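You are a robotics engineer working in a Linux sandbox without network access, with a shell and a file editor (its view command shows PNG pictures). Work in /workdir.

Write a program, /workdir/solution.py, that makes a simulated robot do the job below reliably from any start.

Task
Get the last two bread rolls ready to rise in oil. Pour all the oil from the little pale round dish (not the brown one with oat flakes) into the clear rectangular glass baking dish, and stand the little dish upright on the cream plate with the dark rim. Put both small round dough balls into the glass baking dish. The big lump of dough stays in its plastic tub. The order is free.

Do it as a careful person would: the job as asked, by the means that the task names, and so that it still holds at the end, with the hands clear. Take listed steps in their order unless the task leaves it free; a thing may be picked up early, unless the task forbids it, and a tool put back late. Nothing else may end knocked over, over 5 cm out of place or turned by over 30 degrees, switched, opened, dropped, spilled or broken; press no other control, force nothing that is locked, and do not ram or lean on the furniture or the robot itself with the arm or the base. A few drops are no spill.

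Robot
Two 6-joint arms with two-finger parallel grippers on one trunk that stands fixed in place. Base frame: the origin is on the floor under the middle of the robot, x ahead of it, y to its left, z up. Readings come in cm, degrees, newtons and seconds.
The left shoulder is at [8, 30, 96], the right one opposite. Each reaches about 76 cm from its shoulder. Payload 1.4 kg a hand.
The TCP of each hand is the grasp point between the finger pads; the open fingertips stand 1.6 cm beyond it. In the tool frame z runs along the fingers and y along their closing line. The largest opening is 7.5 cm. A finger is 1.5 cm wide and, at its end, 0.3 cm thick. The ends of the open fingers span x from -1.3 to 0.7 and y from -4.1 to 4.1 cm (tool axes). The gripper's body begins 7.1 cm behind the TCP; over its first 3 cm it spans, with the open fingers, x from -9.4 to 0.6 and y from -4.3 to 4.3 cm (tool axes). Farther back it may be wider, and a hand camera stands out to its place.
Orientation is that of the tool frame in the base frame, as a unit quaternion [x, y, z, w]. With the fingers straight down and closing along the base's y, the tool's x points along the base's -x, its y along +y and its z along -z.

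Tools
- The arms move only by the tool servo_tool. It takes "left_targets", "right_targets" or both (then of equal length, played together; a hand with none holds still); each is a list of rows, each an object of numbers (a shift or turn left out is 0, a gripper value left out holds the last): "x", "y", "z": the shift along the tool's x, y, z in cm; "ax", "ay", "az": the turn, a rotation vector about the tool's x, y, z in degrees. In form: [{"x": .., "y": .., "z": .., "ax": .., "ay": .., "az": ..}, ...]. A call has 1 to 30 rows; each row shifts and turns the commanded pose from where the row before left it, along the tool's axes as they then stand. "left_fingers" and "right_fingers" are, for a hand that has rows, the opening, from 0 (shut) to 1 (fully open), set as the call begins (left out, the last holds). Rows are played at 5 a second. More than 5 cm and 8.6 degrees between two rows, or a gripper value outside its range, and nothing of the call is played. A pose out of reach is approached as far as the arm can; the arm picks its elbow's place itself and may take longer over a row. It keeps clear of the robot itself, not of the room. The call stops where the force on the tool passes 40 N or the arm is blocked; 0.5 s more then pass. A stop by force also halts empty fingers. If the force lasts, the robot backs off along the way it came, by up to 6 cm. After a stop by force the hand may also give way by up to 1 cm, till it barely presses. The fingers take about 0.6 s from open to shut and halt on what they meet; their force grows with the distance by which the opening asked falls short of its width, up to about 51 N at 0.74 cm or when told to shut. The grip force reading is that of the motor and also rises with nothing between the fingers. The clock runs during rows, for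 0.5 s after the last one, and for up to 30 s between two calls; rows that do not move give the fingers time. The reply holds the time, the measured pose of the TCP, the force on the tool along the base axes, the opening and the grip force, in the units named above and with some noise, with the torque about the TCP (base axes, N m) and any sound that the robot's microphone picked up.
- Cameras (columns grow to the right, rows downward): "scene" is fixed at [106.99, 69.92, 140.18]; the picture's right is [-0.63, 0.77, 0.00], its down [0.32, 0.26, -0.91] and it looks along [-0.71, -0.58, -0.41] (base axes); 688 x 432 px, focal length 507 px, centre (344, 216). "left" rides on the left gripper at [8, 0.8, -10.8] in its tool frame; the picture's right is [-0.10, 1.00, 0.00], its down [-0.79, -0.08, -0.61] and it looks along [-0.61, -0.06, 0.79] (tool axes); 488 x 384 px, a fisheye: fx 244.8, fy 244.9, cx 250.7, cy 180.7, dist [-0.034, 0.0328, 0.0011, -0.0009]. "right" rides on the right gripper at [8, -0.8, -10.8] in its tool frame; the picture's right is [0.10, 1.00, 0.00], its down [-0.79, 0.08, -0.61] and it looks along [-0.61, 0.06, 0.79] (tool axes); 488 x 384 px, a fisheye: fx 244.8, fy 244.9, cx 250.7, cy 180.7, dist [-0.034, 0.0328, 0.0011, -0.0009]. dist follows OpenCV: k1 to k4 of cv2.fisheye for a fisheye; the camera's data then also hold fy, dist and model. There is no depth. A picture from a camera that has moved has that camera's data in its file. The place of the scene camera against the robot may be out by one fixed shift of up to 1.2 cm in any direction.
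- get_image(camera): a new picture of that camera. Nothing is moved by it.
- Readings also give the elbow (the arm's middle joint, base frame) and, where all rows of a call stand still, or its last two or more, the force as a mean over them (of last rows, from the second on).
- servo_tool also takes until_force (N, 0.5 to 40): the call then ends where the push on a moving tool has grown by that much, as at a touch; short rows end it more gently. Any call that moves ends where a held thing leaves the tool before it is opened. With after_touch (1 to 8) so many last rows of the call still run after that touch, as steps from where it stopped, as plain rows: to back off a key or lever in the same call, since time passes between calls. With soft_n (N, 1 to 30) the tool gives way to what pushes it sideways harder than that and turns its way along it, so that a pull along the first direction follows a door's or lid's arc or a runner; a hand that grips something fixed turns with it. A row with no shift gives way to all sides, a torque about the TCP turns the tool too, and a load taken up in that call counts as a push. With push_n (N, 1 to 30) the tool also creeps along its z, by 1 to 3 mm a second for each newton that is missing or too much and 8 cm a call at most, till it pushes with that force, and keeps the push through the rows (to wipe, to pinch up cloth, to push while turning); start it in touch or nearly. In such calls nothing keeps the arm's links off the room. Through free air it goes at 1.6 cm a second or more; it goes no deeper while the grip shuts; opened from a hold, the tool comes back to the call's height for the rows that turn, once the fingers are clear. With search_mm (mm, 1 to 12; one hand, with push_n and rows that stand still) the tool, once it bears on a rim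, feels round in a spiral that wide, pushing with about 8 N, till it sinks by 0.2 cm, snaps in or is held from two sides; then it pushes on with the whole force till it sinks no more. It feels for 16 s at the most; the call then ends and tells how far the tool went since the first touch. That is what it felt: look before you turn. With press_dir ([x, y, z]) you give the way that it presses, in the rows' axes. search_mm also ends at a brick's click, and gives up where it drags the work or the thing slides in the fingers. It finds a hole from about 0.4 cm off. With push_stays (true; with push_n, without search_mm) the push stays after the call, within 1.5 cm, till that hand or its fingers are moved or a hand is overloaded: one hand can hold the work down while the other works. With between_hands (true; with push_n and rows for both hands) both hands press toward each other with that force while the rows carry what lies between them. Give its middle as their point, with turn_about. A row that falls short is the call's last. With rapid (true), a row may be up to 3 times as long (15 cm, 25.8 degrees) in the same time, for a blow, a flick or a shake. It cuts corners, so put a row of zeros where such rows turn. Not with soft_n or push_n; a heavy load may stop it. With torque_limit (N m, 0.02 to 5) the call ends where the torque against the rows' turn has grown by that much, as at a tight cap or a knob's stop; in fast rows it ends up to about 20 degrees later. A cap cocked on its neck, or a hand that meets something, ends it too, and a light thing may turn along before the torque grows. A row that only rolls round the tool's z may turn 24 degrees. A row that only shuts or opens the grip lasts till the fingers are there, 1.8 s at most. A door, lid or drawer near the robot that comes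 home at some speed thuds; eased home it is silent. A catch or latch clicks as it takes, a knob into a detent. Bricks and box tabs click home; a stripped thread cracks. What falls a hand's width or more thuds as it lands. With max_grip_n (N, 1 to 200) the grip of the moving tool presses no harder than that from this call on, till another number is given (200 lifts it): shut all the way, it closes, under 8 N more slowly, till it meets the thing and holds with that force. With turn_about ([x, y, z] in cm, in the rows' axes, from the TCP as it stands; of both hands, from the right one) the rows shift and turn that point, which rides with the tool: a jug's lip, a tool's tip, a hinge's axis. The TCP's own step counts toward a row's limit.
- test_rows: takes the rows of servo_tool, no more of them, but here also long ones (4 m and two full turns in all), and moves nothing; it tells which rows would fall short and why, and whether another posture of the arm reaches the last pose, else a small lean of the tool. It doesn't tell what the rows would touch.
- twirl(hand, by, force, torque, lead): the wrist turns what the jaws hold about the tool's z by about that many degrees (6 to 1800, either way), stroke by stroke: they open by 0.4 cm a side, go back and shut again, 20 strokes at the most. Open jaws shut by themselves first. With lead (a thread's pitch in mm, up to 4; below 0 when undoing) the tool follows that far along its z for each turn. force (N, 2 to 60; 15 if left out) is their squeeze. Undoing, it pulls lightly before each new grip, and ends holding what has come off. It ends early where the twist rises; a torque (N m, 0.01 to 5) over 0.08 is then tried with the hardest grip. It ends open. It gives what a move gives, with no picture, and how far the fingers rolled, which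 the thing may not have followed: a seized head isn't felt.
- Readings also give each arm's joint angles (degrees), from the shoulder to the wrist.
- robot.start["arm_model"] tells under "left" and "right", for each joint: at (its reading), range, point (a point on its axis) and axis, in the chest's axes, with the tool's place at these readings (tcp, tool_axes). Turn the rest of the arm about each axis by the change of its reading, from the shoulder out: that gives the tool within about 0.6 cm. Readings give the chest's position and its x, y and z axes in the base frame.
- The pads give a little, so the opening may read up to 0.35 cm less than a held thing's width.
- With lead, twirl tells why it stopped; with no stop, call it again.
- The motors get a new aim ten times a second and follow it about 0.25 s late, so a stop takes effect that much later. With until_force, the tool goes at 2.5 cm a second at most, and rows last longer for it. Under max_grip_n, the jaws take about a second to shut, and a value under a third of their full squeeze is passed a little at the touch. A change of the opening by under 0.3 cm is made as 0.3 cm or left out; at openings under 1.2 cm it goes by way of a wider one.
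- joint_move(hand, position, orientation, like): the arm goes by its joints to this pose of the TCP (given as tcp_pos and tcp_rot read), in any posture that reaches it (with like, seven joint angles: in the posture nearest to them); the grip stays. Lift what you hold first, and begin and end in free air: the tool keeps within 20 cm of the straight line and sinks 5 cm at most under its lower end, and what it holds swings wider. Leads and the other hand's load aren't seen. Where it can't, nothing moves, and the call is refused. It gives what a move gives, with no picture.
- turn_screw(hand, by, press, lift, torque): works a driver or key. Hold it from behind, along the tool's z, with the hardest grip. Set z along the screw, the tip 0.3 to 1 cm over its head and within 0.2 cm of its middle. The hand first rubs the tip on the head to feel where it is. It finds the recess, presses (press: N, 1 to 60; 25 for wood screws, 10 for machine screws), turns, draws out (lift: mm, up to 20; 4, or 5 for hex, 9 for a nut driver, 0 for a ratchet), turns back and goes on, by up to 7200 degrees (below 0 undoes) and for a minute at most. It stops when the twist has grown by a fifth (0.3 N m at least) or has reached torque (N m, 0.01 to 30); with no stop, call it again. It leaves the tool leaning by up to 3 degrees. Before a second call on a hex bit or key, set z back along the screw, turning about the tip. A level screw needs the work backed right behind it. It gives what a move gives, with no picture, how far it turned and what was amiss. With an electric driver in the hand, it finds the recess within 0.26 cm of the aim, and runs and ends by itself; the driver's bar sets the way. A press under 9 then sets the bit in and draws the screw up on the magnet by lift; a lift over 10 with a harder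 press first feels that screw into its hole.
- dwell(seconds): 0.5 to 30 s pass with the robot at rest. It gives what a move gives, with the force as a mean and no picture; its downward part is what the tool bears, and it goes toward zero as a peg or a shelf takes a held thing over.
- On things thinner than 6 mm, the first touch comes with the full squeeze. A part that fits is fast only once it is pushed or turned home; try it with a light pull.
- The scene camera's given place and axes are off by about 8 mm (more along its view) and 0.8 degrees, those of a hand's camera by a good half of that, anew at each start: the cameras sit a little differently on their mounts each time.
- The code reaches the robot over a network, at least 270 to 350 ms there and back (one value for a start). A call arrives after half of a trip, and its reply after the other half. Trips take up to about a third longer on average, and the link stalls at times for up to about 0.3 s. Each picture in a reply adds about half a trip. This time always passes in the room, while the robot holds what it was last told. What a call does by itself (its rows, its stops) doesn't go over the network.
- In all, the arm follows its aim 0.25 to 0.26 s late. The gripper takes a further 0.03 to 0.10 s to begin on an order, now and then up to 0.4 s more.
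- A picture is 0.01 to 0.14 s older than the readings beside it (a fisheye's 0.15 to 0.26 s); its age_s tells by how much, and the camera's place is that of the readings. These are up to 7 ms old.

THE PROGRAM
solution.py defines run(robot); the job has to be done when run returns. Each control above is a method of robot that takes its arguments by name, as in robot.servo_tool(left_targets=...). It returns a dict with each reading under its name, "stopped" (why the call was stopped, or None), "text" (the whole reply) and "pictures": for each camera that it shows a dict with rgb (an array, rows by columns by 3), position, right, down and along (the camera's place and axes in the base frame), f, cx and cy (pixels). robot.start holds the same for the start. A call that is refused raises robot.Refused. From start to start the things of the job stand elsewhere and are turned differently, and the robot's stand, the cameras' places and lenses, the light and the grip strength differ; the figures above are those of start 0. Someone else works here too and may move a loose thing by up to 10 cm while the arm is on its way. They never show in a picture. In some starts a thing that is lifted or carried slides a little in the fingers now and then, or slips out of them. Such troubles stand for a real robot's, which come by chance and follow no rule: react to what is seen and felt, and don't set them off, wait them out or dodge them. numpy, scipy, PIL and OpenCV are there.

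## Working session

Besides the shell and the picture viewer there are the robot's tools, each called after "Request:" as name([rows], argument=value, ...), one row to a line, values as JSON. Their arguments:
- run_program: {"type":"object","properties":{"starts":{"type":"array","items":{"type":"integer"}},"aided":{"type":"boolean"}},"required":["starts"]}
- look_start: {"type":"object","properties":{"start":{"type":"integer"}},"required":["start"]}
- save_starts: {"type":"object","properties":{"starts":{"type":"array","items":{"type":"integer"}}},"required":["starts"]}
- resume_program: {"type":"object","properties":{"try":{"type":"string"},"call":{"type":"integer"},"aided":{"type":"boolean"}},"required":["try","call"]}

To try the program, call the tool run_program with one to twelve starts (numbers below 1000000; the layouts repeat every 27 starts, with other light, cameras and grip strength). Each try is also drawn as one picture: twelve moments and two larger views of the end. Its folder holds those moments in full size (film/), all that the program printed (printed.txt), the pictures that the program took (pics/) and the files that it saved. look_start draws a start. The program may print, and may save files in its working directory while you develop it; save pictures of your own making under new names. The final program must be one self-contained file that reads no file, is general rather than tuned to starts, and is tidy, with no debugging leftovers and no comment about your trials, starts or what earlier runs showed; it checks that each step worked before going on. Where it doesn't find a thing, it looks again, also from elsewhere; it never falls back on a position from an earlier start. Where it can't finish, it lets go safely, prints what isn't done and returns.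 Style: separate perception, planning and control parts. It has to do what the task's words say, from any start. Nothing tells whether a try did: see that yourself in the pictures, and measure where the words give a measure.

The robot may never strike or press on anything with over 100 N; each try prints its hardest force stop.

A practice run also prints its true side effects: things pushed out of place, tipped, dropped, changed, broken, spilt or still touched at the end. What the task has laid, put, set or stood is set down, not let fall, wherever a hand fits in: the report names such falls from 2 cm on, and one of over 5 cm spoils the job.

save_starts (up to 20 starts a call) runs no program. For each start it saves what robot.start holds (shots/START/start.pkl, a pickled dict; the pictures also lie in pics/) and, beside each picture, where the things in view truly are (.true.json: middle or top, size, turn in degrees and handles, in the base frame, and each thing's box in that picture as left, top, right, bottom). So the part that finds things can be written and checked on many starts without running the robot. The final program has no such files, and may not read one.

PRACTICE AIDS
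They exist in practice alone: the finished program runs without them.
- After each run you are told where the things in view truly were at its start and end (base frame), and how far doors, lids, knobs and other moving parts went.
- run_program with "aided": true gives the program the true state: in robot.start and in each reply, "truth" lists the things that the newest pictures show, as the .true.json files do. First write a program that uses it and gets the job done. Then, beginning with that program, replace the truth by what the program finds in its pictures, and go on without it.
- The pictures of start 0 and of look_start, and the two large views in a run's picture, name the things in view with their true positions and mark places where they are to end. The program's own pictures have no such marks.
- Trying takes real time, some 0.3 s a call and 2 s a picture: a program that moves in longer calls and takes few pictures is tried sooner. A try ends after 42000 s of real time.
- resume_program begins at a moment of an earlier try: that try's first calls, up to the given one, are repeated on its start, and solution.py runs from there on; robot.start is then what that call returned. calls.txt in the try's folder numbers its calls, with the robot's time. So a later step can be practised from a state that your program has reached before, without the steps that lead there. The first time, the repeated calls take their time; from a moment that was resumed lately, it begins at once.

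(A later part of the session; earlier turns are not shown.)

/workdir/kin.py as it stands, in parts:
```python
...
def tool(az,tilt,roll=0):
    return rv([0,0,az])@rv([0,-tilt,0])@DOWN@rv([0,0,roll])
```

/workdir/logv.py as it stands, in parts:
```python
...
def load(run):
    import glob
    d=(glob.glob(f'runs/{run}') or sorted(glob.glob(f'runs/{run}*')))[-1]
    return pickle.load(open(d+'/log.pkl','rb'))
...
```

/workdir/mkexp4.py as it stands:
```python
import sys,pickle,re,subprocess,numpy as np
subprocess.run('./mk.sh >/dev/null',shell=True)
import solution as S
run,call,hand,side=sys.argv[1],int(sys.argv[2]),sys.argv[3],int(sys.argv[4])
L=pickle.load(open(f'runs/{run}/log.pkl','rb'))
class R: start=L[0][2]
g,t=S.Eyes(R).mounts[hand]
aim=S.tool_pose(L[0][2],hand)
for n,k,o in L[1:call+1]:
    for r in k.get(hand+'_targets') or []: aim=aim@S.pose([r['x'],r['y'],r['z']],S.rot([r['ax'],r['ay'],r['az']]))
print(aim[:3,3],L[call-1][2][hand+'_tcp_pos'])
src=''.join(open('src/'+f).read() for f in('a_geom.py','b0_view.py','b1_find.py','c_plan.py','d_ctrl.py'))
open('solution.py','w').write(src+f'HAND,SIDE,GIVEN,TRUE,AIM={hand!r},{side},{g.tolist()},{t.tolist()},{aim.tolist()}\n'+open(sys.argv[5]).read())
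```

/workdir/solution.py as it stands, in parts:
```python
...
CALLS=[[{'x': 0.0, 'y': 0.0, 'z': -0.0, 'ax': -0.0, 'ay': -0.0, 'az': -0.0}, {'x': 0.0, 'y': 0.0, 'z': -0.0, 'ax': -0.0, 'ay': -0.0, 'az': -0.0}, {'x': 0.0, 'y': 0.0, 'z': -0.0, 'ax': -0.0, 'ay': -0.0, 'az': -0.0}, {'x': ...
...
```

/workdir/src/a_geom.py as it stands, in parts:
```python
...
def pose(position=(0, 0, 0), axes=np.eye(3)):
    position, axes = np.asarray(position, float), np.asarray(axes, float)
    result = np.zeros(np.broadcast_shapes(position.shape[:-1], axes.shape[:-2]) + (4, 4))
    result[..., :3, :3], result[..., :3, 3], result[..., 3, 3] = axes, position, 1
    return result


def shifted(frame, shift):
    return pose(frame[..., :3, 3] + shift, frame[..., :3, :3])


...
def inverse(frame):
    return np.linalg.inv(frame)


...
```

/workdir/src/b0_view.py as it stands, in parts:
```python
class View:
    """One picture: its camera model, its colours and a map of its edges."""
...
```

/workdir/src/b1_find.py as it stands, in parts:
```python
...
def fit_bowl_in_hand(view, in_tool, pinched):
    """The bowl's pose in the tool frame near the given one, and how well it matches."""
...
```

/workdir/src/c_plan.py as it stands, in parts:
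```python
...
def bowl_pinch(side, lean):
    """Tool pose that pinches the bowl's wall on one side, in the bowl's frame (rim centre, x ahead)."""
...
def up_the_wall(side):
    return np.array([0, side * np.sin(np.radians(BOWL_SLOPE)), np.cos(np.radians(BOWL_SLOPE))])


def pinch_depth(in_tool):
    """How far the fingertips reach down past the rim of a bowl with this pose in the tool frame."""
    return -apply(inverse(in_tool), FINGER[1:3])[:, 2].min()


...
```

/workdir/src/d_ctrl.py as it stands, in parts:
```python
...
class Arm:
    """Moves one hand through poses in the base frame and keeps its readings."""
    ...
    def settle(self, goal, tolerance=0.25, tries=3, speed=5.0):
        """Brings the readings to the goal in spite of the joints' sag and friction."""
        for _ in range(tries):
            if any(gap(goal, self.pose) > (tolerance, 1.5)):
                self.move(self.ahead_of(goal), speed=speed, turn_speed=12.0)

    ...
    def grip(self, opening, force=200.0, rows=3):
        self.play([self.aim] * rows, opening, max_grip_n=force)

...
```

```bash
cd /workdir && cat > exp5.py <<'E'


np.set_printoptions(precision=2, suppress=True, linewidth=200)
def note(*a): pass
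def run(robot):
    A=Arm(robot,HAND); out=[]
    pinch=bowl_pinch(SIDE,45.0); in_tool=inverse(pinch); up=(A.pose@in_tool)[:3,:3]@up_the_wall(SIDE)
    A.aim=np.array(AIM); P=A.pose
    if abs(DELTA)>0.01:
        A.settle(shifted(P,2.5*up)); A.settle(shifted(P,DELTA*up),0.1,3)
    def look(n):
        o=robot.get_image(camera=HAND); t=[t for t in o['truth'] if t['name']=='oil dish']
        view=View(o['pictures'][HAND]); view.hand,view.tool=HAND,view.frame@inverse(np.array(GIVEN)); view.frame=view.tool@np.array(TRUE)
        it,m=fit_bowl_in_hand(view,shifted(in_tool,DELTA*in_tool[:3,2]*-1),True)
        out.append('%s w %.2f F %.0f depth %.2f (%.2f) %s'%(n,r[HAND+'_gripper_width'],r[HAND+'_grasp_force'],pinch_depth(it),m,[(x['centre'],x['tilt']) for x in t]))
    A.grip(GAP,rows=4); r=robot.dwell(seconds=0.5); look('grip')
    for n,rows in CALLS:
        r=robot.servo_tool(**{HAND+'_targets':rows})
        if len(rows)>6 or r['stopped']: look(n)
        if r['stopped']: break
    print('\n'.join(out))
E
cat > mk5.sh <<'E'
#!/bin/bash
# mk5.sh RUN CALL HAND SIDE DELTA GAP calls...
cd /workdir; python mkexp4.py $1 $(($2+1)) $3 $4 exp5.py >/dev/null
python - "$@" <<'P' >> solution.py
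import sys,pickle
a=sys.argv; L=pickle.load(open(f'runs/{a[1]}/log.pkl','rb'))
print('DELTA,GAP,CALLS=%s,%s,%r'%(a[5],a[6],[(i,L[int(i)][1][a[3]+'_targets']) for i in a[7:]]))
P
E
chmod +x mk5.sh; sed -n 17,31p runs/027_start250313/calls.txt | tr '\n' ';'; grep ratings runs/027_start250313/dbg.txt | head -1;  ./mk5.sh 027_start250313 20 left 1 0.4 0.0 24 25 27 30
```

```text
17 39.0 s get_image;18 41.9 s servo_tool;19 42.4 s get_image;20 44.8 s servo_tool;21 45.1 s get_image;22 47.3 s servo_tool;23 47.7 s get_image;24 50.0 s servo_tool;25 51.7 s servo_tool;26 52.1 s get_image;27 55.8 s servo_tool;28 56.2 s get_image;29 56.8 s get_image;30 60.9 s servo_tool;31 62.3 s dwell;ratings {'l-1/45': 15.1, 'l-1/52': 13.3, 'l+1/45': 15.2, 'l+1/52': 13.4, 'r-1/45': 9.8, 'r-1/52': 11.1, 'r+1/45': 9.7, 'r+1/52': 10.9}
```

```bash
cd /workdir; ls; wc -l src/*; cat mk.sh; cat mk5.sh; cat exp5.py
```

```text
bench.py
bench2.py
cam.py
data.py
dev.py
dg.sh
ed.py
ev_anchor.py
ev_ballheld.py
ev_close.py
ev_feat.py
ev_feat2.py
ev_find.py
ev_hand.py
ev_held.py
ev_mount2.py
ev_plan.py
ev_pour.py
ev_scene.py
exp3.py
exp4.py
exp5.py
exp_grip.py
exp_grip2.py
fit_bowl.py
fit_finger.py
fit_glass.py
kin.py
logv.py
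mk.sh
mk5.sh
mkexp.sh
mkexp4.py
mkoil.sh
mont.py
multi.py
old
op.py
op2.py
op3.py
op4.py
pics
pv.py
rec.py
rs.py
runs
shots
solution.py
src
start0
t1.py
t10.py
t11.py
t12.py
t13.py
t2.py
t3.py
t4.py
t5.py
t6.py
t7.py
t8.py
t9.py
tab.py
tags.py
v
  117 src/a_geom.py
  131 src/b0_view.py
  255 src/b1_find.py
  294 src/c_plan.py
   99 src/d_ctrl.py
  144 src/e_aided.py
  418 src/e_job.py
   30 src/z_dev.py
 1488 total
#!/bin/bash
cd /workdir
if [ "$1" = final ]; then cat src/a_geom.py src/b0_view.py src/b1_find.py src/c_plan.py src/d_ctrl.py src/e_job.py | grep -v '# DEBUG$' > solution.py
else cat src/a_geom.py src/b0_view.py src/b1_find.py src/c_plan.py src/d_ctrl.py src/e_job.py src/z_dev.py > solution.py; fi
python -c "import solution" && wc -l solution.py
#!/bin/bash
# mk5.sh RUN CALL HAND SIDE DELTA GAP calls...
cd /workdir; python mkexp4.py $1 $(($2+1)) $3 $4 exp5.py >/dev/null
python - "$@" <<'P' >> solution.py
import sys,pickle
a=sys.argv; L=pickle.load(open(f'runs/{a[1]}/log.pkl','rb'))
print('DELTA,GAP,CALLS=%s,%s,%r'%(a[5],a[6],[(i,L[int(i)][1][a[3]+'_targets']) for i in a[7:]]))
P


np.set_printoptions(precision=2, suppress=True, linewidth=200)
def note(*a): pass
def run(robot):
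    A=Arm(robot,HAND); out=[]
    pinch=bowl_pinch(SIDE,45.0); in_tool=inverse(pinch); up=(A.pose@in_tool)[:3,:3]@up_the_wall(SIDE)
    A.aim=np.array(AIM); P=A.pose
    if abs(DELTA)>0.01:
        A.settle(shifted(P,2.5*up)); A.settle(shifted(P,DELTA*up),0.1,3)
    def look(n):
        o=robot.get_image(camera=HAND); t=[t for t in o['truth'] if t['name']=='oil dish']
        view=View(o['pictures'][HAND]); view.hand,view.tool=HAND,view.frame@inverse(np.array(GIVEN)); view.frame=view.tool@np.array(TRUE)
        it,m=fit_bowl_in_hand(view,shifted(in_tool,DELTA*in_tool[:3,2]*-1),True)
        out.append('%s w %.2f F %.0f depth %.2f (%.2f) %s'%(n,r[HAND+'_gripper_width'],r[HAND+'_grasp_force'],pinch_depth(it),m,[(x['centre'],x['tilt']) for x in t]))
    A.grip(GAP,rows=4); r=robot.dwell(seconds=0.5); look('grip')
    for n,rows in CALLS:
        r=robot.servo_tool(**{HAND+'_targets':rows})
        if len(rows)>6 or r['stopped']: look(n)
        if r['stopped']: break
    print('\n'.join(out))
```

```bash
cd /workdir; cat src/a_geom.py src/b0_view.py
```

```text
import itertools
from dataclasses import dataclass, field, replace

import cv2
import numpy as np
from scipy import ndimage, optimize
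from scipy.spatial.transform import Rotation

WORKTOP = 90.0
BOWL_RADIUS, BOWL_HEIGHT, BOWL_WALL, BOWL_SLOPE = 4.2, 3.0, 0.3, 12.0
PLATE_RADIUS, PLATE_HEIGHT, PLATE_FLOOR = 8.9, 1.9, 0.4
GLASS_RIM, GLASS_CORNER, GLASS_HANDLE = np.array([16.3, 11.2]), 4.0, 19.7
GLASS_HEIGHT, GLASS_FLOOR = 5.5, 0.5
BALL_RADIUS, BALL_MIDDLE = 2.45, 1.75
FULL_OPENING = 7.5
UP = np.array([0.0, 0.0, 1.0])
HANDS = ("left", "right")
WORK_AREA = ((26.0, -40.0), (82.0, 64.0))


def rot(vector):
    return Rotation.from_rotvec(np.asarray(vector, float), degrees=True).as_matrix()


def rotvec(matrix):
    return Rotation.from_matrix(matrix).as_rotvec(degrees=True)


def pose(position=(0, 0, 0), axes=np.eye(3)):
    position, axes = np.asarray(position, float), np.asarray(axes, float)
    result = np.zeros(np.broadcast_shapes(position.shape[:-1], axes.shape[:-2]) + (4, 4))
    result[..., :3, :3], result[..., :3, 3], result[..., 3, 3] = axes, position, 1
    return result


def shifted(frame, shift):
    return pose(frame[..., :3, 3] + shift, frame[..., :3, :3])


def apply(frame, points):
    return np.asarray(points, float) @ np.swapaxes(frame[..., :3, :3], -1, -2) + frame[..., None, :3, 3]


def inverse(frame):
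    return np.linalg.inv(frame)


def unit(vector):
    return vector / np.linalg.norm(vector, axis=-1, keepdims=True)


def distance(a, b):
    return float(np.hypot(a[0] - b[0], a[1] - b[1]))


def around(place, reach):
    return np.asarray(place[:2]) - reach, np.asarray(place[:2]) + reach


def in_work_area(place):
    return bool(np.all((place[:2] > WORK_AREA[0]) & (place[:2] < WORK_AREA[1])))


def tool_pose(readings, hand):
    return pose(readings[hand + "_tcp_pos"], Rotation.from_quat(readings[hand + "_tcp_rot"]).as_matrix())


def grid(*axes):
    return np.array(list(itertools.product(*axes)), float)


def spin(degrees):
    return rot(np.multiply.outer(degrees, UP))


def tool_axes(heading, tilt, roll=0.0):
    """Fingers down, tilted toward the heading and rolled about themselves."""
    angles = np.stack(np.broadcast_arrays(heading, 180 - np.asarray(tilt, float), roll), -1)
    return Rotation.from_euler("ZYZ", angles, degrees=True).as_matrix()


def rounded_box_distance(points, half, corner):
    q = np.abs(points) - (np.asarray(half) - corner)
    return np.linalg.norm(np.maximum(q, 0), axis=-1) + np.minimum(q.max(-1), 0) - corner


def glass_frame(glass):
    return pose([glass[0], glass[1], WORKTOP], rot([0, 0, glass[2]]))


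def depth_in_glass(places, glass):
    """How far inside the glass dish's rim these places lie, seen from above."""
    local = (np.asarray(places)[..., :2] - glass[:2]) @ rot([0, 0, glass[2]])[:2, :2]
    return -rounded_box_distance(local, GLASS_RIM, GLASS_CORNER)


@dataclass
class World:
    """Where the things were last seen: x and y, and for the glass dish also its turn."""
    bowl: np.ndarray = None
    plate: np.ndarray = None
    glass: np.ndarray = None
    loose_balls: list = field(default_factory=list)
    laid_balls: list = field(default_factory=list)

    @property
    def balls(self):
        return self.loose_balls + [apply(glass_frame(self.glass), [place])[0] for place in self.laid_balls]

    def in_glass(self, place):
        return depth_in_glass(place, self.glass) > -1.0

    def add_laid_ball(self, place):
        """Keeps a ball's place in the glass dish's own frame, as it moves with the dish."""
        local = apply(inverse(glass_frame(self.glass)), [[*place[:2], WORKTOP]])[0]
        if all(distance(other, local) > 4.5 for other in self.laid_balls):
            self.laid_balls.append(local)


class View:
    """One picture: its camera model, its colours and a map of its edges."""

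    def __init__(self, picture):
        axes = np.column_stack([picture["right"], picture["down"], picture["along"]])
        self.frame = pose(picture["position"], rot(rotvec(axes)))
        self.focal = np.array([picture["f"], picture.get("fy", picture["f"])])
        self.centre = np.array([picture["cx"], picture["cy"]]) - 0.5
        self.fisheye = picture.get("dist")
        self.hand = self.tool = None
        self.rgb = picture["rgb"]
        self.lab = cv2.cvtColor(self.rgb.astype(np.float32) / 255, cv2.COLOR_RGB2Lab)
        self.white = np.median(self.lab[self.lab[..., 0] >= np.percentile(self.lab[..., 0], 70)], 0)
        self.edges, self.blurred = thin_edges(self.lab), {}

    def project(self, points):
        local = (points - self.frame[:3, 3]) @ self.frame[:3, :3]
        radius = np.hypot(local[..., 0], local[..., 1]) + 1e-9
        if self.fisheye is None:
            scale = 1 / np.maximum(local[..., 2], 1e-3)
        else:
            angle = np.minimum(np.arctan2(radius, local[..., 2]), 1.6)
            scale = angle * np.polyval([*self.fisheye[::-1], 1], angle ** 2) / radius
        return local[..., :2] * scale[..., None] * self.focal + self.centre

    def eye_in(self, frame):
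        return (inverse(frame) @ self.frame)[..., :3, 3]

    def match(self, segments, blur):
        """How well edges run along each set of short 3D segments: 1 at best, 0 by chance."""
        if blur not in self.blurred:
            edges = cv2.GaussianBlur(self.edges, None, blur) * np.float32(blur * np.sqrt(2 * np.pi))
            edges /= np.maximum(1, np.linalg.norm(edges, axis=-1, keepdims=True))
            self.blurred[blur] = np.dstack([edges, np.ones_like(edges[..., 0])])
        ends = self.project(segments)
        x, y = np.moveaxis(ends[..., 1, :] - ends[..., 0, :], -1, 0)
        cosine, sine, in_view = np.moveaxis(sample(self.blurred[blur], ends.mean(-2)), -1, 0)
        along = (cosine * (y * y - x * x) - sine * 2 * x * y) / (x * x + y * y + 1e-9)
        return along.mean(-1) / (0.4 + 0.6 * in_view.mean(-1))

    def colours(self, points):
        """Lightness (1 is white), chroma and hue at these points, freed of the picture's colour cast."""
        lab = sample(self.lab, self.project(points))
        lightness = lab[:, 0] / self.white[0]
        a, b = np.median(lab[:, 1:] - np.outer(lightness, self.white[1:]), 0)
        return lightness, np.hypot(a, b), np.degrees(np.arctan2(b, a))


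def sample(image, pixels):
    flat = pixels.reshape(-1, pixels.shape[-2], 2).astype(np.float32)
    parts = [cv2.remap(image, part, None, cv2.INTER_LINEAR) for part in np.array_split(flat, len(flat) // 30000 + 1)]
    return np.concatenate(parts).reshape(pixels.shape[:-1] + image.shape[2:])


def thin_edges(lab, faint=1.2):
    """One-pixel colour edges as doubled-angle vectors, nearly independent of contrast."""
    smooth = cv2.GaussianBlur(lab * np.float32([1, 1.5, 1.5]), None, 0.9)
    dx, dy = (cv2.Sobel(smooth, -1, *order, scale=1 / 8) for order in ((1, 0), (0, 1)))
    doubled = (dx * dx - dy * dy + 2j * dx * dy).sum(-1)
    strength, angle = np.sqrt(np.abs(doubled)), np.angle(doubled)
    pixels = np.dstack(np.meshgrid(np.arange(lab.shape[1]), np.arange(lab.shape[0])))
    step = np.dstack([np.cos(angle / 2), np.sin(angle / 2)])
    crest = (strength >= sample(strength, pixels + step)) & (strength > sample(strength, pixels - step))
    weight = crest * strength ** 2 / (strength ** 2 + faint ** 2)
    return np.dstack([weight * np.cos(angle), weight * np.sin(angle)]).astype(np.float32)


def climb(score, guess, spread, blurs=(3.0, 2.0, 1.2), count=120, rounds=14):
    """Maximises score(batch of parameters, blur) by differential evolution, from coarse to fine."""
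    random = np.random.default_rng(0)
    crowd = np.vstack([guess, guess + spread * random.standard_normal((count - 1, len(guess)))])
    for blur in blurs:
        values = score(crowd, blur)
        for _ in range(rounds):
            leaders = crowd[random.choice(np.argsort(-values)[:count // 6], count)]
            first, second = crowd[random.integers(count, size=(2, count))]
            trials = crowd + random.uniform(0.3, 0.9, (count, 1)) * (leaders - crowd + first - second)
            results = score(trials, blur)
            better = results > values
            crowd[better], values[better] = trials[better], results[better]
    return crowd[np.argmax(values)], float(values.max())


def segments_of(points):
    return np.stack([points[:-1], points[1:]], 1)


def arc(radius, height, first=0.0, last=360.0, count=48):
    return segments_of(spin(np.linspace(first, last, count + 1)) @ np.array([radius, 0, height]))


def resampled(points, count, measure=None):
    steps = np.linalg.norm(np.diff(points if measure is None else measure, axis=0), axis=1)
    lengths = np.concatenate([[0], np.cumsum(steps)])
    wanted = np.linspace(0, lengths[-1], count + 1)
    return np.column_stack([np.interp(wanted, lengths, column) for column in points.T])


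def placed(frames, segments):
    return apply(frames, segments.reshape(*segments.shape[:-3], -1, 3)).reshape(frames.shape[:-2] + segments.shape[-3:])


def silhouette(profile, eye, count):
    """Outline of a body of revolution with these (radius, height) rings, seen from the eye."""
    points = np.concatenate([spin(np.arange(0, 360, 4.0)) @ [radius, 0, z] for radius, z in resampled(profile, 12)])
    across = unit(np.cross(UP, eye))
    seen = unit(points - eye) @ np.column_stack([across, np.cross(unit(eye), across)])
    hull = cv2.convexHull(seen.astype(np.float32), returnPoints=False)[:, 0]
    hull = np.append(hull, hull[0])
    return segments_of(resampled(points[hull], count, seen[hull]))


FINGER = np.array([[-4.1, 0, -3.5], [-0.87, 0, 1.39], [0.6, 0, 1.38], [0.6, 0.26, 1.38],
                   [0.44, 0.78, -0.91], [0.49, 2.2, -4.41], [0.9, 2.28, -6]])
PAD = np.array([-0.25, 0.0, 0.75])


def fit_mount(view, tool, opening):
    """Where the camera really sits on the hand, from the outline of its fingers."""
    legs = zip(FINGER, FINGER[1:], (10, 6, 2, 8, 10, 4))
    finger = np.concatenate([segments_of(np.linspace(a, b, count + 1)) for a, b, count in legs]) + [0, opening / 2, 0]
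    outline = np.concatenate([finger, finger * [1, -1, 1]])

    def score(offsets, blur):
        frames = tool @ pose(offsets[:, :3], rot(offsets[:, 3:]))
        return view.match(placed(frames, outline), blur) - 0.016 * np.square(offsets).sum(1)

    offset, _ = climb(score, np.zeros(6), np.full(6, 0.5), (4.0, 2.0, 1.2))
    return inverse(tool @ pose(offset[:3], rot(offset[3:]))) @ view.frame
```

```bash
cd /workdir; cat src/b1_find.py
```

```text
BOWL_PROFILE = np.array([[BOWL_RADIUS, 0], [4.0, -1], [3.35, -2], [2.72, -2.6], [2.2, -BOWL_HEIGHT]])
BALL_PROFILE = np.array([[BALL_RADIUS * np.cos(a), BALL_MIDDLE * np.sin(a)] for a in np.linspace(-1.4, 1.4, 15)])


def mirrored(quarter, count):
    segments = segments_of(resampled(np.pad(quarter, ((0, 0), (0, 1))), count))
    return np.concatenate([segments * [x, y, 1] for x in (-1, 1) for y in (-1, 1)])


def glass_outline(eye=None):
    rim = np.array([[16.1, 0], [16.1, 7.3], [15.6, 9.1], [14.3, 10.4], [12.5, 10.9], [0, 10.9]])
    flange = np.array([[19.7, 0], [19.5, 4], [18.6, 7.5], [17.2, 10], [15.2, 11.4], [12.5, 11.8], [0, 11.8]])
    return np.concatenate([mirrored(rim, 12), mirrored(flange, 14)])


def bowl_outline(eye):
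    toward = np.degrees(np.arctan2(eye[1], eye[0]))
    near_lip = arc(BOWL_RADIUS - BOWL_WALL, 0, toward - 70, toward + 70, 20)
    return np.concatenate([silhouette(BOWL_PROFILE, eye, 56), near_lip])


def plate_outline(eye=None):
    return np.concatenate([arc(8.15, 0), arc(PLATE_RADIUS, 0, count=24)])


def ball_outline(eye):
    return silhouette(BALL_PROFILE, eye, 40)


def squeezed_ball_outline(eye):
    return silhouette(BALL_PROFILE * [0.86, 1.15], eye, 40)


def inner_colours(view, frame, profile):
    edge = silhouette(profile, view.eye_in(frame), 40)[:, 0]
    inner = np.concatenate([edge.mean(0) + part * (edge - edge.mean(0)) for part in (0.3, 0.55, 0.8)])
    return view.colours(apply(frame, inner))


def is_pale(view, frame):
    lightness, chroma, _ = inner_colours(view, frame, BOWL_PROFILE)
    return np.median(lightness) > 0.3 and chroma < 9


def has_dark_rim(view, frame):
    well, chroma, _ = view.colours(apply(frame, arc(7.0, -0.5)[:, 0]))
    rim = view.colours(apply(frame, arc(8.5, 0)[:, 0]))[0]
    return np.median((well - rim)[well > 0]) > 0.2 and chroma < 9


def is_dough(view, frame):
    """Dough-coloured and shaded like a ball, unlike the flat smears in the glass dish."""
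    lightness, chroma, hue = inner_colours(view, frame, BALL_PROFILE)
    middle, bright = np.percentile(lightness, [50, 95])
    return middle > 0.45 and bright > 1.08 * middle and chroma > 9 and 60 < hue < 86


def has_oil(view, frame):
    """Whether the bowl's floor looks greener than the top of its far wall."""
    eye = view.eye_in(frame)
    away = np.degrees(np.arctan2(-eye[1], -eye[0]))
    patches = np.concatenate([arc(radius, -2.2, count=12) for radius in (0.4, 0.8, 1.2)]), arc(3.8, -0.45, away - 70, away + 70)
    floor, wall = (np.median(sample(view.lab, view.project(apply(frame, patch[:, 0]))), 0) for patch in patches)
    note('oil tint', floor[1] - wall[1] * floor[0] / wall[0])  # DEBUG
    return floor[1] - wall[1] * floor[0] / wall[0] < -2.2


def dough_in_fingers(view):
    _, chroma, hue = inner_colours(view, view.tool @ pose([0, 0, 0.5], 0.7 * np.eye(3)), BALL_PROFILE)
    note('dough in fingers', chroma, hue)  # DEBUG
    return chroma > 9 and 55 < hue < 90


@dataclass(frozen=True, eq=False)
class Shape:
    """What a thing looks like, and how far its turn, size and tilt may be from a first guess."""
    name: str
    height: float
    outline: object
    step: float
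    coloured: object = lambda view, frame: True
    turn: float = 0.0
    size: float = 0.0
    tilt: float = 3.0
    dented: object = None


GLASS = Shape("glass dish", GLASS_HEIGHT - 0.2, glass_outline, 1.5, turn=4.0)
BOWL = Shape("oil dish", BOWL_HEIGHT, bowl_outline, 0.6, is_pale)
PLATE = Shape("plate", PLATE_HEIGHT - 0.1, plate_outline, 0.8, has_dark_rim)
BALL = Shape("dough ball", BALL_MIDDLE, ball_outline, 0.5, is_dough, size=0.05, tilt=0.3, dented=squeezed_ball_outline)
GOOD_MATCH, FAINT_MATCH = 0.48, 0.37


@dataclass
class Sighting:
    """A thing's place (x, y, turn), and the map from the room to the looking arm's readings."""
    place: np.ndarray
    to_readings: np.ndarray
    frame: np.ndarray
    match: float


def candidates(view, shape, area, count):
    """The best few places and turns for the shape on a grid over the area."""
    (x0, y0), (x1, y1) = area
    levels = np.arange(-2.0, 2.1) if view.tool is not None else np.zeros(1)
    places = grid(np.arange(x0, x1, shape.step), np.arange(y0, y1, shape.step), WORKTOP + shape.height + levels)
    pixels, eyes = view.project(places), view.frame[:3, 3] - places
    visible = np.all((pixels > 0) & (pixels < view.rgb.shape[1::-1]), 1) & (eyes[:, 2] > 0.5)
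    places, eyes = places[visible], eyes[visible]
    if len(places) == 0:
        return []
    reach = np.median(np.linalg.norm(eyes, axis=1))
    slopes = np.radians(np.arange(2.5, 90, 5))
    outlines = np.array([shape.outline(reach * np.array([np.cos(slope), 0, np.sin(slope)]))[::2] for slope in slopes])
    outlines = outlines[np.abs(np.arcsin(unit(eyes)[:, 2:]) - slopes).argmin(1)]
    bearings = np.degrees(np.arctan2(eyes[:, 1], eyes[:, 0]))
    turns = np.arange(-90, 90, 7.5) if shape.turn else [0.0]
    blur = float(np.clip(np.round(0.7 * shape.step * view.focal[0] / reach), 2, 4))
    scores = np.array([view.match(placed(pose(places, spin(turn if shape.turn else bearings)), outlines), blur)
                       for turn in turns])
    best_turn, scores, found = np.take(turns, scores.argmax(0)), scores.max(0), []
    while len(found) < count and scores.max() > 0.2:
        best = np.argmax(scores)
        found.append(np.append(places[best], best_turn[best]))
        scores[np.linalg.norm(places - places[best], axis=1) < 3.0] = 0
    return found


def refine(view, shape, guess):
    """Fits the shape near the guess, together with the error in a hand's height and tilt."""
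    on_hand = view.tool is not None
    pivot = (view.tool if on_hand else view.frame)[:3, 3]
    ray = unit(guess[:3] - view.frame[:3, 3])
    across = unit(np.cross(UP, ray))
    shifts = np.array([ray, across, np.cross(ray, across) if on_hand else np.cross(UP, across)])
    slack = np.array([shape.size, 2 * shape.size, shape.tilt * on_hand, shape.tilt * on_hand, 0.6 * on_hand])

    def frames(values):
        """The shape's poses as the camera sees them, and the errors of the hand that they imply."""
        middles, tilts = guess[:3] + values[:, :3] @ shifts, rot(np.pad(values[:, 6:], ((0, 0), (0, 1))))
        raised = np.einsum("ni,ni->n", middles - pivot, tilts[:, :, 2]) + pivot[2] - WORKTOP - shape.height
        return pose(middles, tilts @ spin(guess[3] + values[:, 3]) * (1 + values[:, None, [4, 4, 5]])), tilts, raised

    def score(values, blur):
        poses, _, raised = frames(values)
        doubt = 0.004 * np.square(np.column_stack([values[:, 4:], raised]) / (slack + 1e-4)).sum(1)
        return view.match(placed(poses, outline), blur) - doubt

    values, spread = np.zeros(8), np.array([1.2 * on_hand, 0.6, 0.6, shape.turn, *slack[:4]])
    for blurs in ((3.0, 2.0), (1.2,)):
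        outline = shape.outline(view.eye_in(frames(values[None])[0][0]))
        values, match = climb(score, values, spread, blurs, 80 if on_hand else 40)
        spread = spread / 4
    (frame,), (tilt,), (raised,) = frames(values[None])
    to_readings = pose(pivot + raised * UP, tilt) @ pose(-pivot)
    return Sighting(np.append((inverse(to_readings) @ frame)[:2, 3], guess[3] + values[3]), to_readings, frame, match)


def best_fit(view, shape, guess):
    sighting = refine(view, shape, guess)
    if shape.dented and sighting.match < 0.7:
        dented = refine(view, replace(shape, outline=shape.dented), guess)
        if dented.match > sighting.match + 0.04:
            return dented
    return sighting


def detect(view, shape, area, count=4, least_match=GOOD_MATCH):
    """All things of this shape and colour in the area, the clearest first."""
    found = []
    sightings = [best_fit(view, shape, guess) for guess in candidates(view, shape, area, count)]
    for sighting in sorted(sightings, key=lambda sighting: -sighting.match):
        new = all(distance(sighting.place, other.place) > 4 for other in found)
        if new and sighting.match > least_match and shape.coloured(view, sighting.frame):
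            found.append(sighting)
    note('detect', shape.name, 'scene' if view.tool is None else 'hand', [('%.2f%s' % (s.match, '*' if any(s is f for f in found) else '' if shape.coloured(view, s.frame) else 'c'), s.place.round(1).tolist()) for s in sorted(sightings, key=lambda s: -s.match)[:4]], *([found[0].to_readings[:2, 2] * 57.3, found[0].frame[:3, 3]] if found and view.tool is not None else []))  # DEBUG
    return found


def pinch_misfit(in_tool):
    """How far a bowl's wall is from lying between the pads (cm), and from lying flat on them (degrees)."""
    tool = inverse(in_tool)
    pad = apply(tool, [PAD])[..., 0, :]
    wall = np.interp(-pad[..., 2], -BOWL_PROFILE[:, 1], BOWL_PROFILE[:, 0]) - BOWL_WALL / 2
    askew = np.cross(unit(pad), tool[..., :3, 1])[..., 2]
    return np.stack([np.linalg.norm(pad[..., :2], axis=-1) - wall, np.degrees(askew)], -1)


def fit_bowl_in_hand(view, in_tool, pinched):
    """The bowl's pose in the tool frame near the given one, and how well it matches."""
    def poses(values):
        return pose(in_tool[:3, 3] + values[:, :3], rot(values[:, 3:] @ tilt_axes) @ in_tool[:3, :3])

    def over_rim(bowls):
        return np.abs(view.eye_in(view.tool @ bowls)[..., 2])

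    def score(values, blur):
        bowls = poses(values)
        edge_on = np.maximum(0, min(1.2, over_rim(in_tool)) - over_rim(bowls))
        doubts = np.column_stack([values / slack, edge_on / 0.17, pinched * pinch_misfit(bowls) / (0.08, 3.0)])
        return view.match(placed(view.tool @ bowls, outline), blur) - 0.003 * np.square(doubts).sum(1)

    tilt_axes = np.array([unit(np.cross([0, 1, 0], in_tool[:3, 2])), [0, 1, 0]])
    values, slack = np.zeros(5), np.array([0.5, 0.5, 0.5, *((5.0, 3.5) if pinched else (2.0, 1.5))])
    for blurs, spread in (((3.0, 2.0), slack), ((1.2,), slack / 4)):
        outline = bowl_outline(view.eye_in(view.tool @ poses(values[None])[0]))
        values, match = climb(score, values, spread, blurs, 80)
    note('bowl in hand %.2f' % match, values)  # DEBUG
    return poses(values[None])[0], match


class Eyes:
    """Takes the pictures and keeps the corrections to the cameras' given places."""

    def __init__(self, robot):
        self.robot, self.mounts = robot, {}
        self.anchors, self.scene_error = {}, pose()
        for hand in HANDS:
            view, tool = View(robot.start["pictures"][hand]), tool_pose(robot.start, hand)
            self.mounts[hand] = inverse(tool) @ view.frame, fit_mount(view, tool, robot.start[hand + "_gripper_width"])

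    def look(self, camera):
        view = View(self.robot.get_image(camera=camera)["pictures"][camera])
        if camera == "scene":
            view.frame = view.frame @ self.scene_error
        else:
            given, true = self.mounts[camera]
            view.hand, view.tool = camera, view.frame @ inverse(given)
            view.frame = view.tool @ true
        return view

    def anchor(self, shape, sighting, hand_view):
        """Corrects the scene camera by a thing whose place a hand's camera has just measured."""
        view, place = self.look("scene"), sighting.place
        found = detect(view, shape, around(place, 7), 2)
        if not found or sighting.match < 0.7:
            return
        seen = min(found, key=lambda other: distance(other.place, place)).frame[:3, 3]
        doubt = 0.03 * np.linalg.norm(hand_view.eye_in(sighting.frame))
        doubt_px = doubt * view.focal[0] / np.linalg.norm(seen - view.frame[:3, 3])
        self.anchors[shape, hand_view.hand] = [*place[:2], WORKTOP + shape.height], view.project(seen), [doubt_px]
        points, pixels, doubts = map(np.array, zip(*self.anchors.values()))
        given = view.frame @ inverse(self.scene_error)

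        def misfit(error):
            moved = apply(view.frame @ inverse(given @ pose(error[:3], rot(error[3:]))), points)
            return np.append(error / [0.8, 0.8, 1.2, 0.8, 0.8, 0.8], (view.project(moved) - pixels) / doubts)

        error = optimize.least_squares(misfit, np.zeros(6), loss="soft_l1").x
        self.scene_error = pose(error[:3], rot(error[3:]))
        note('scene error', error)  # DEBUG
```

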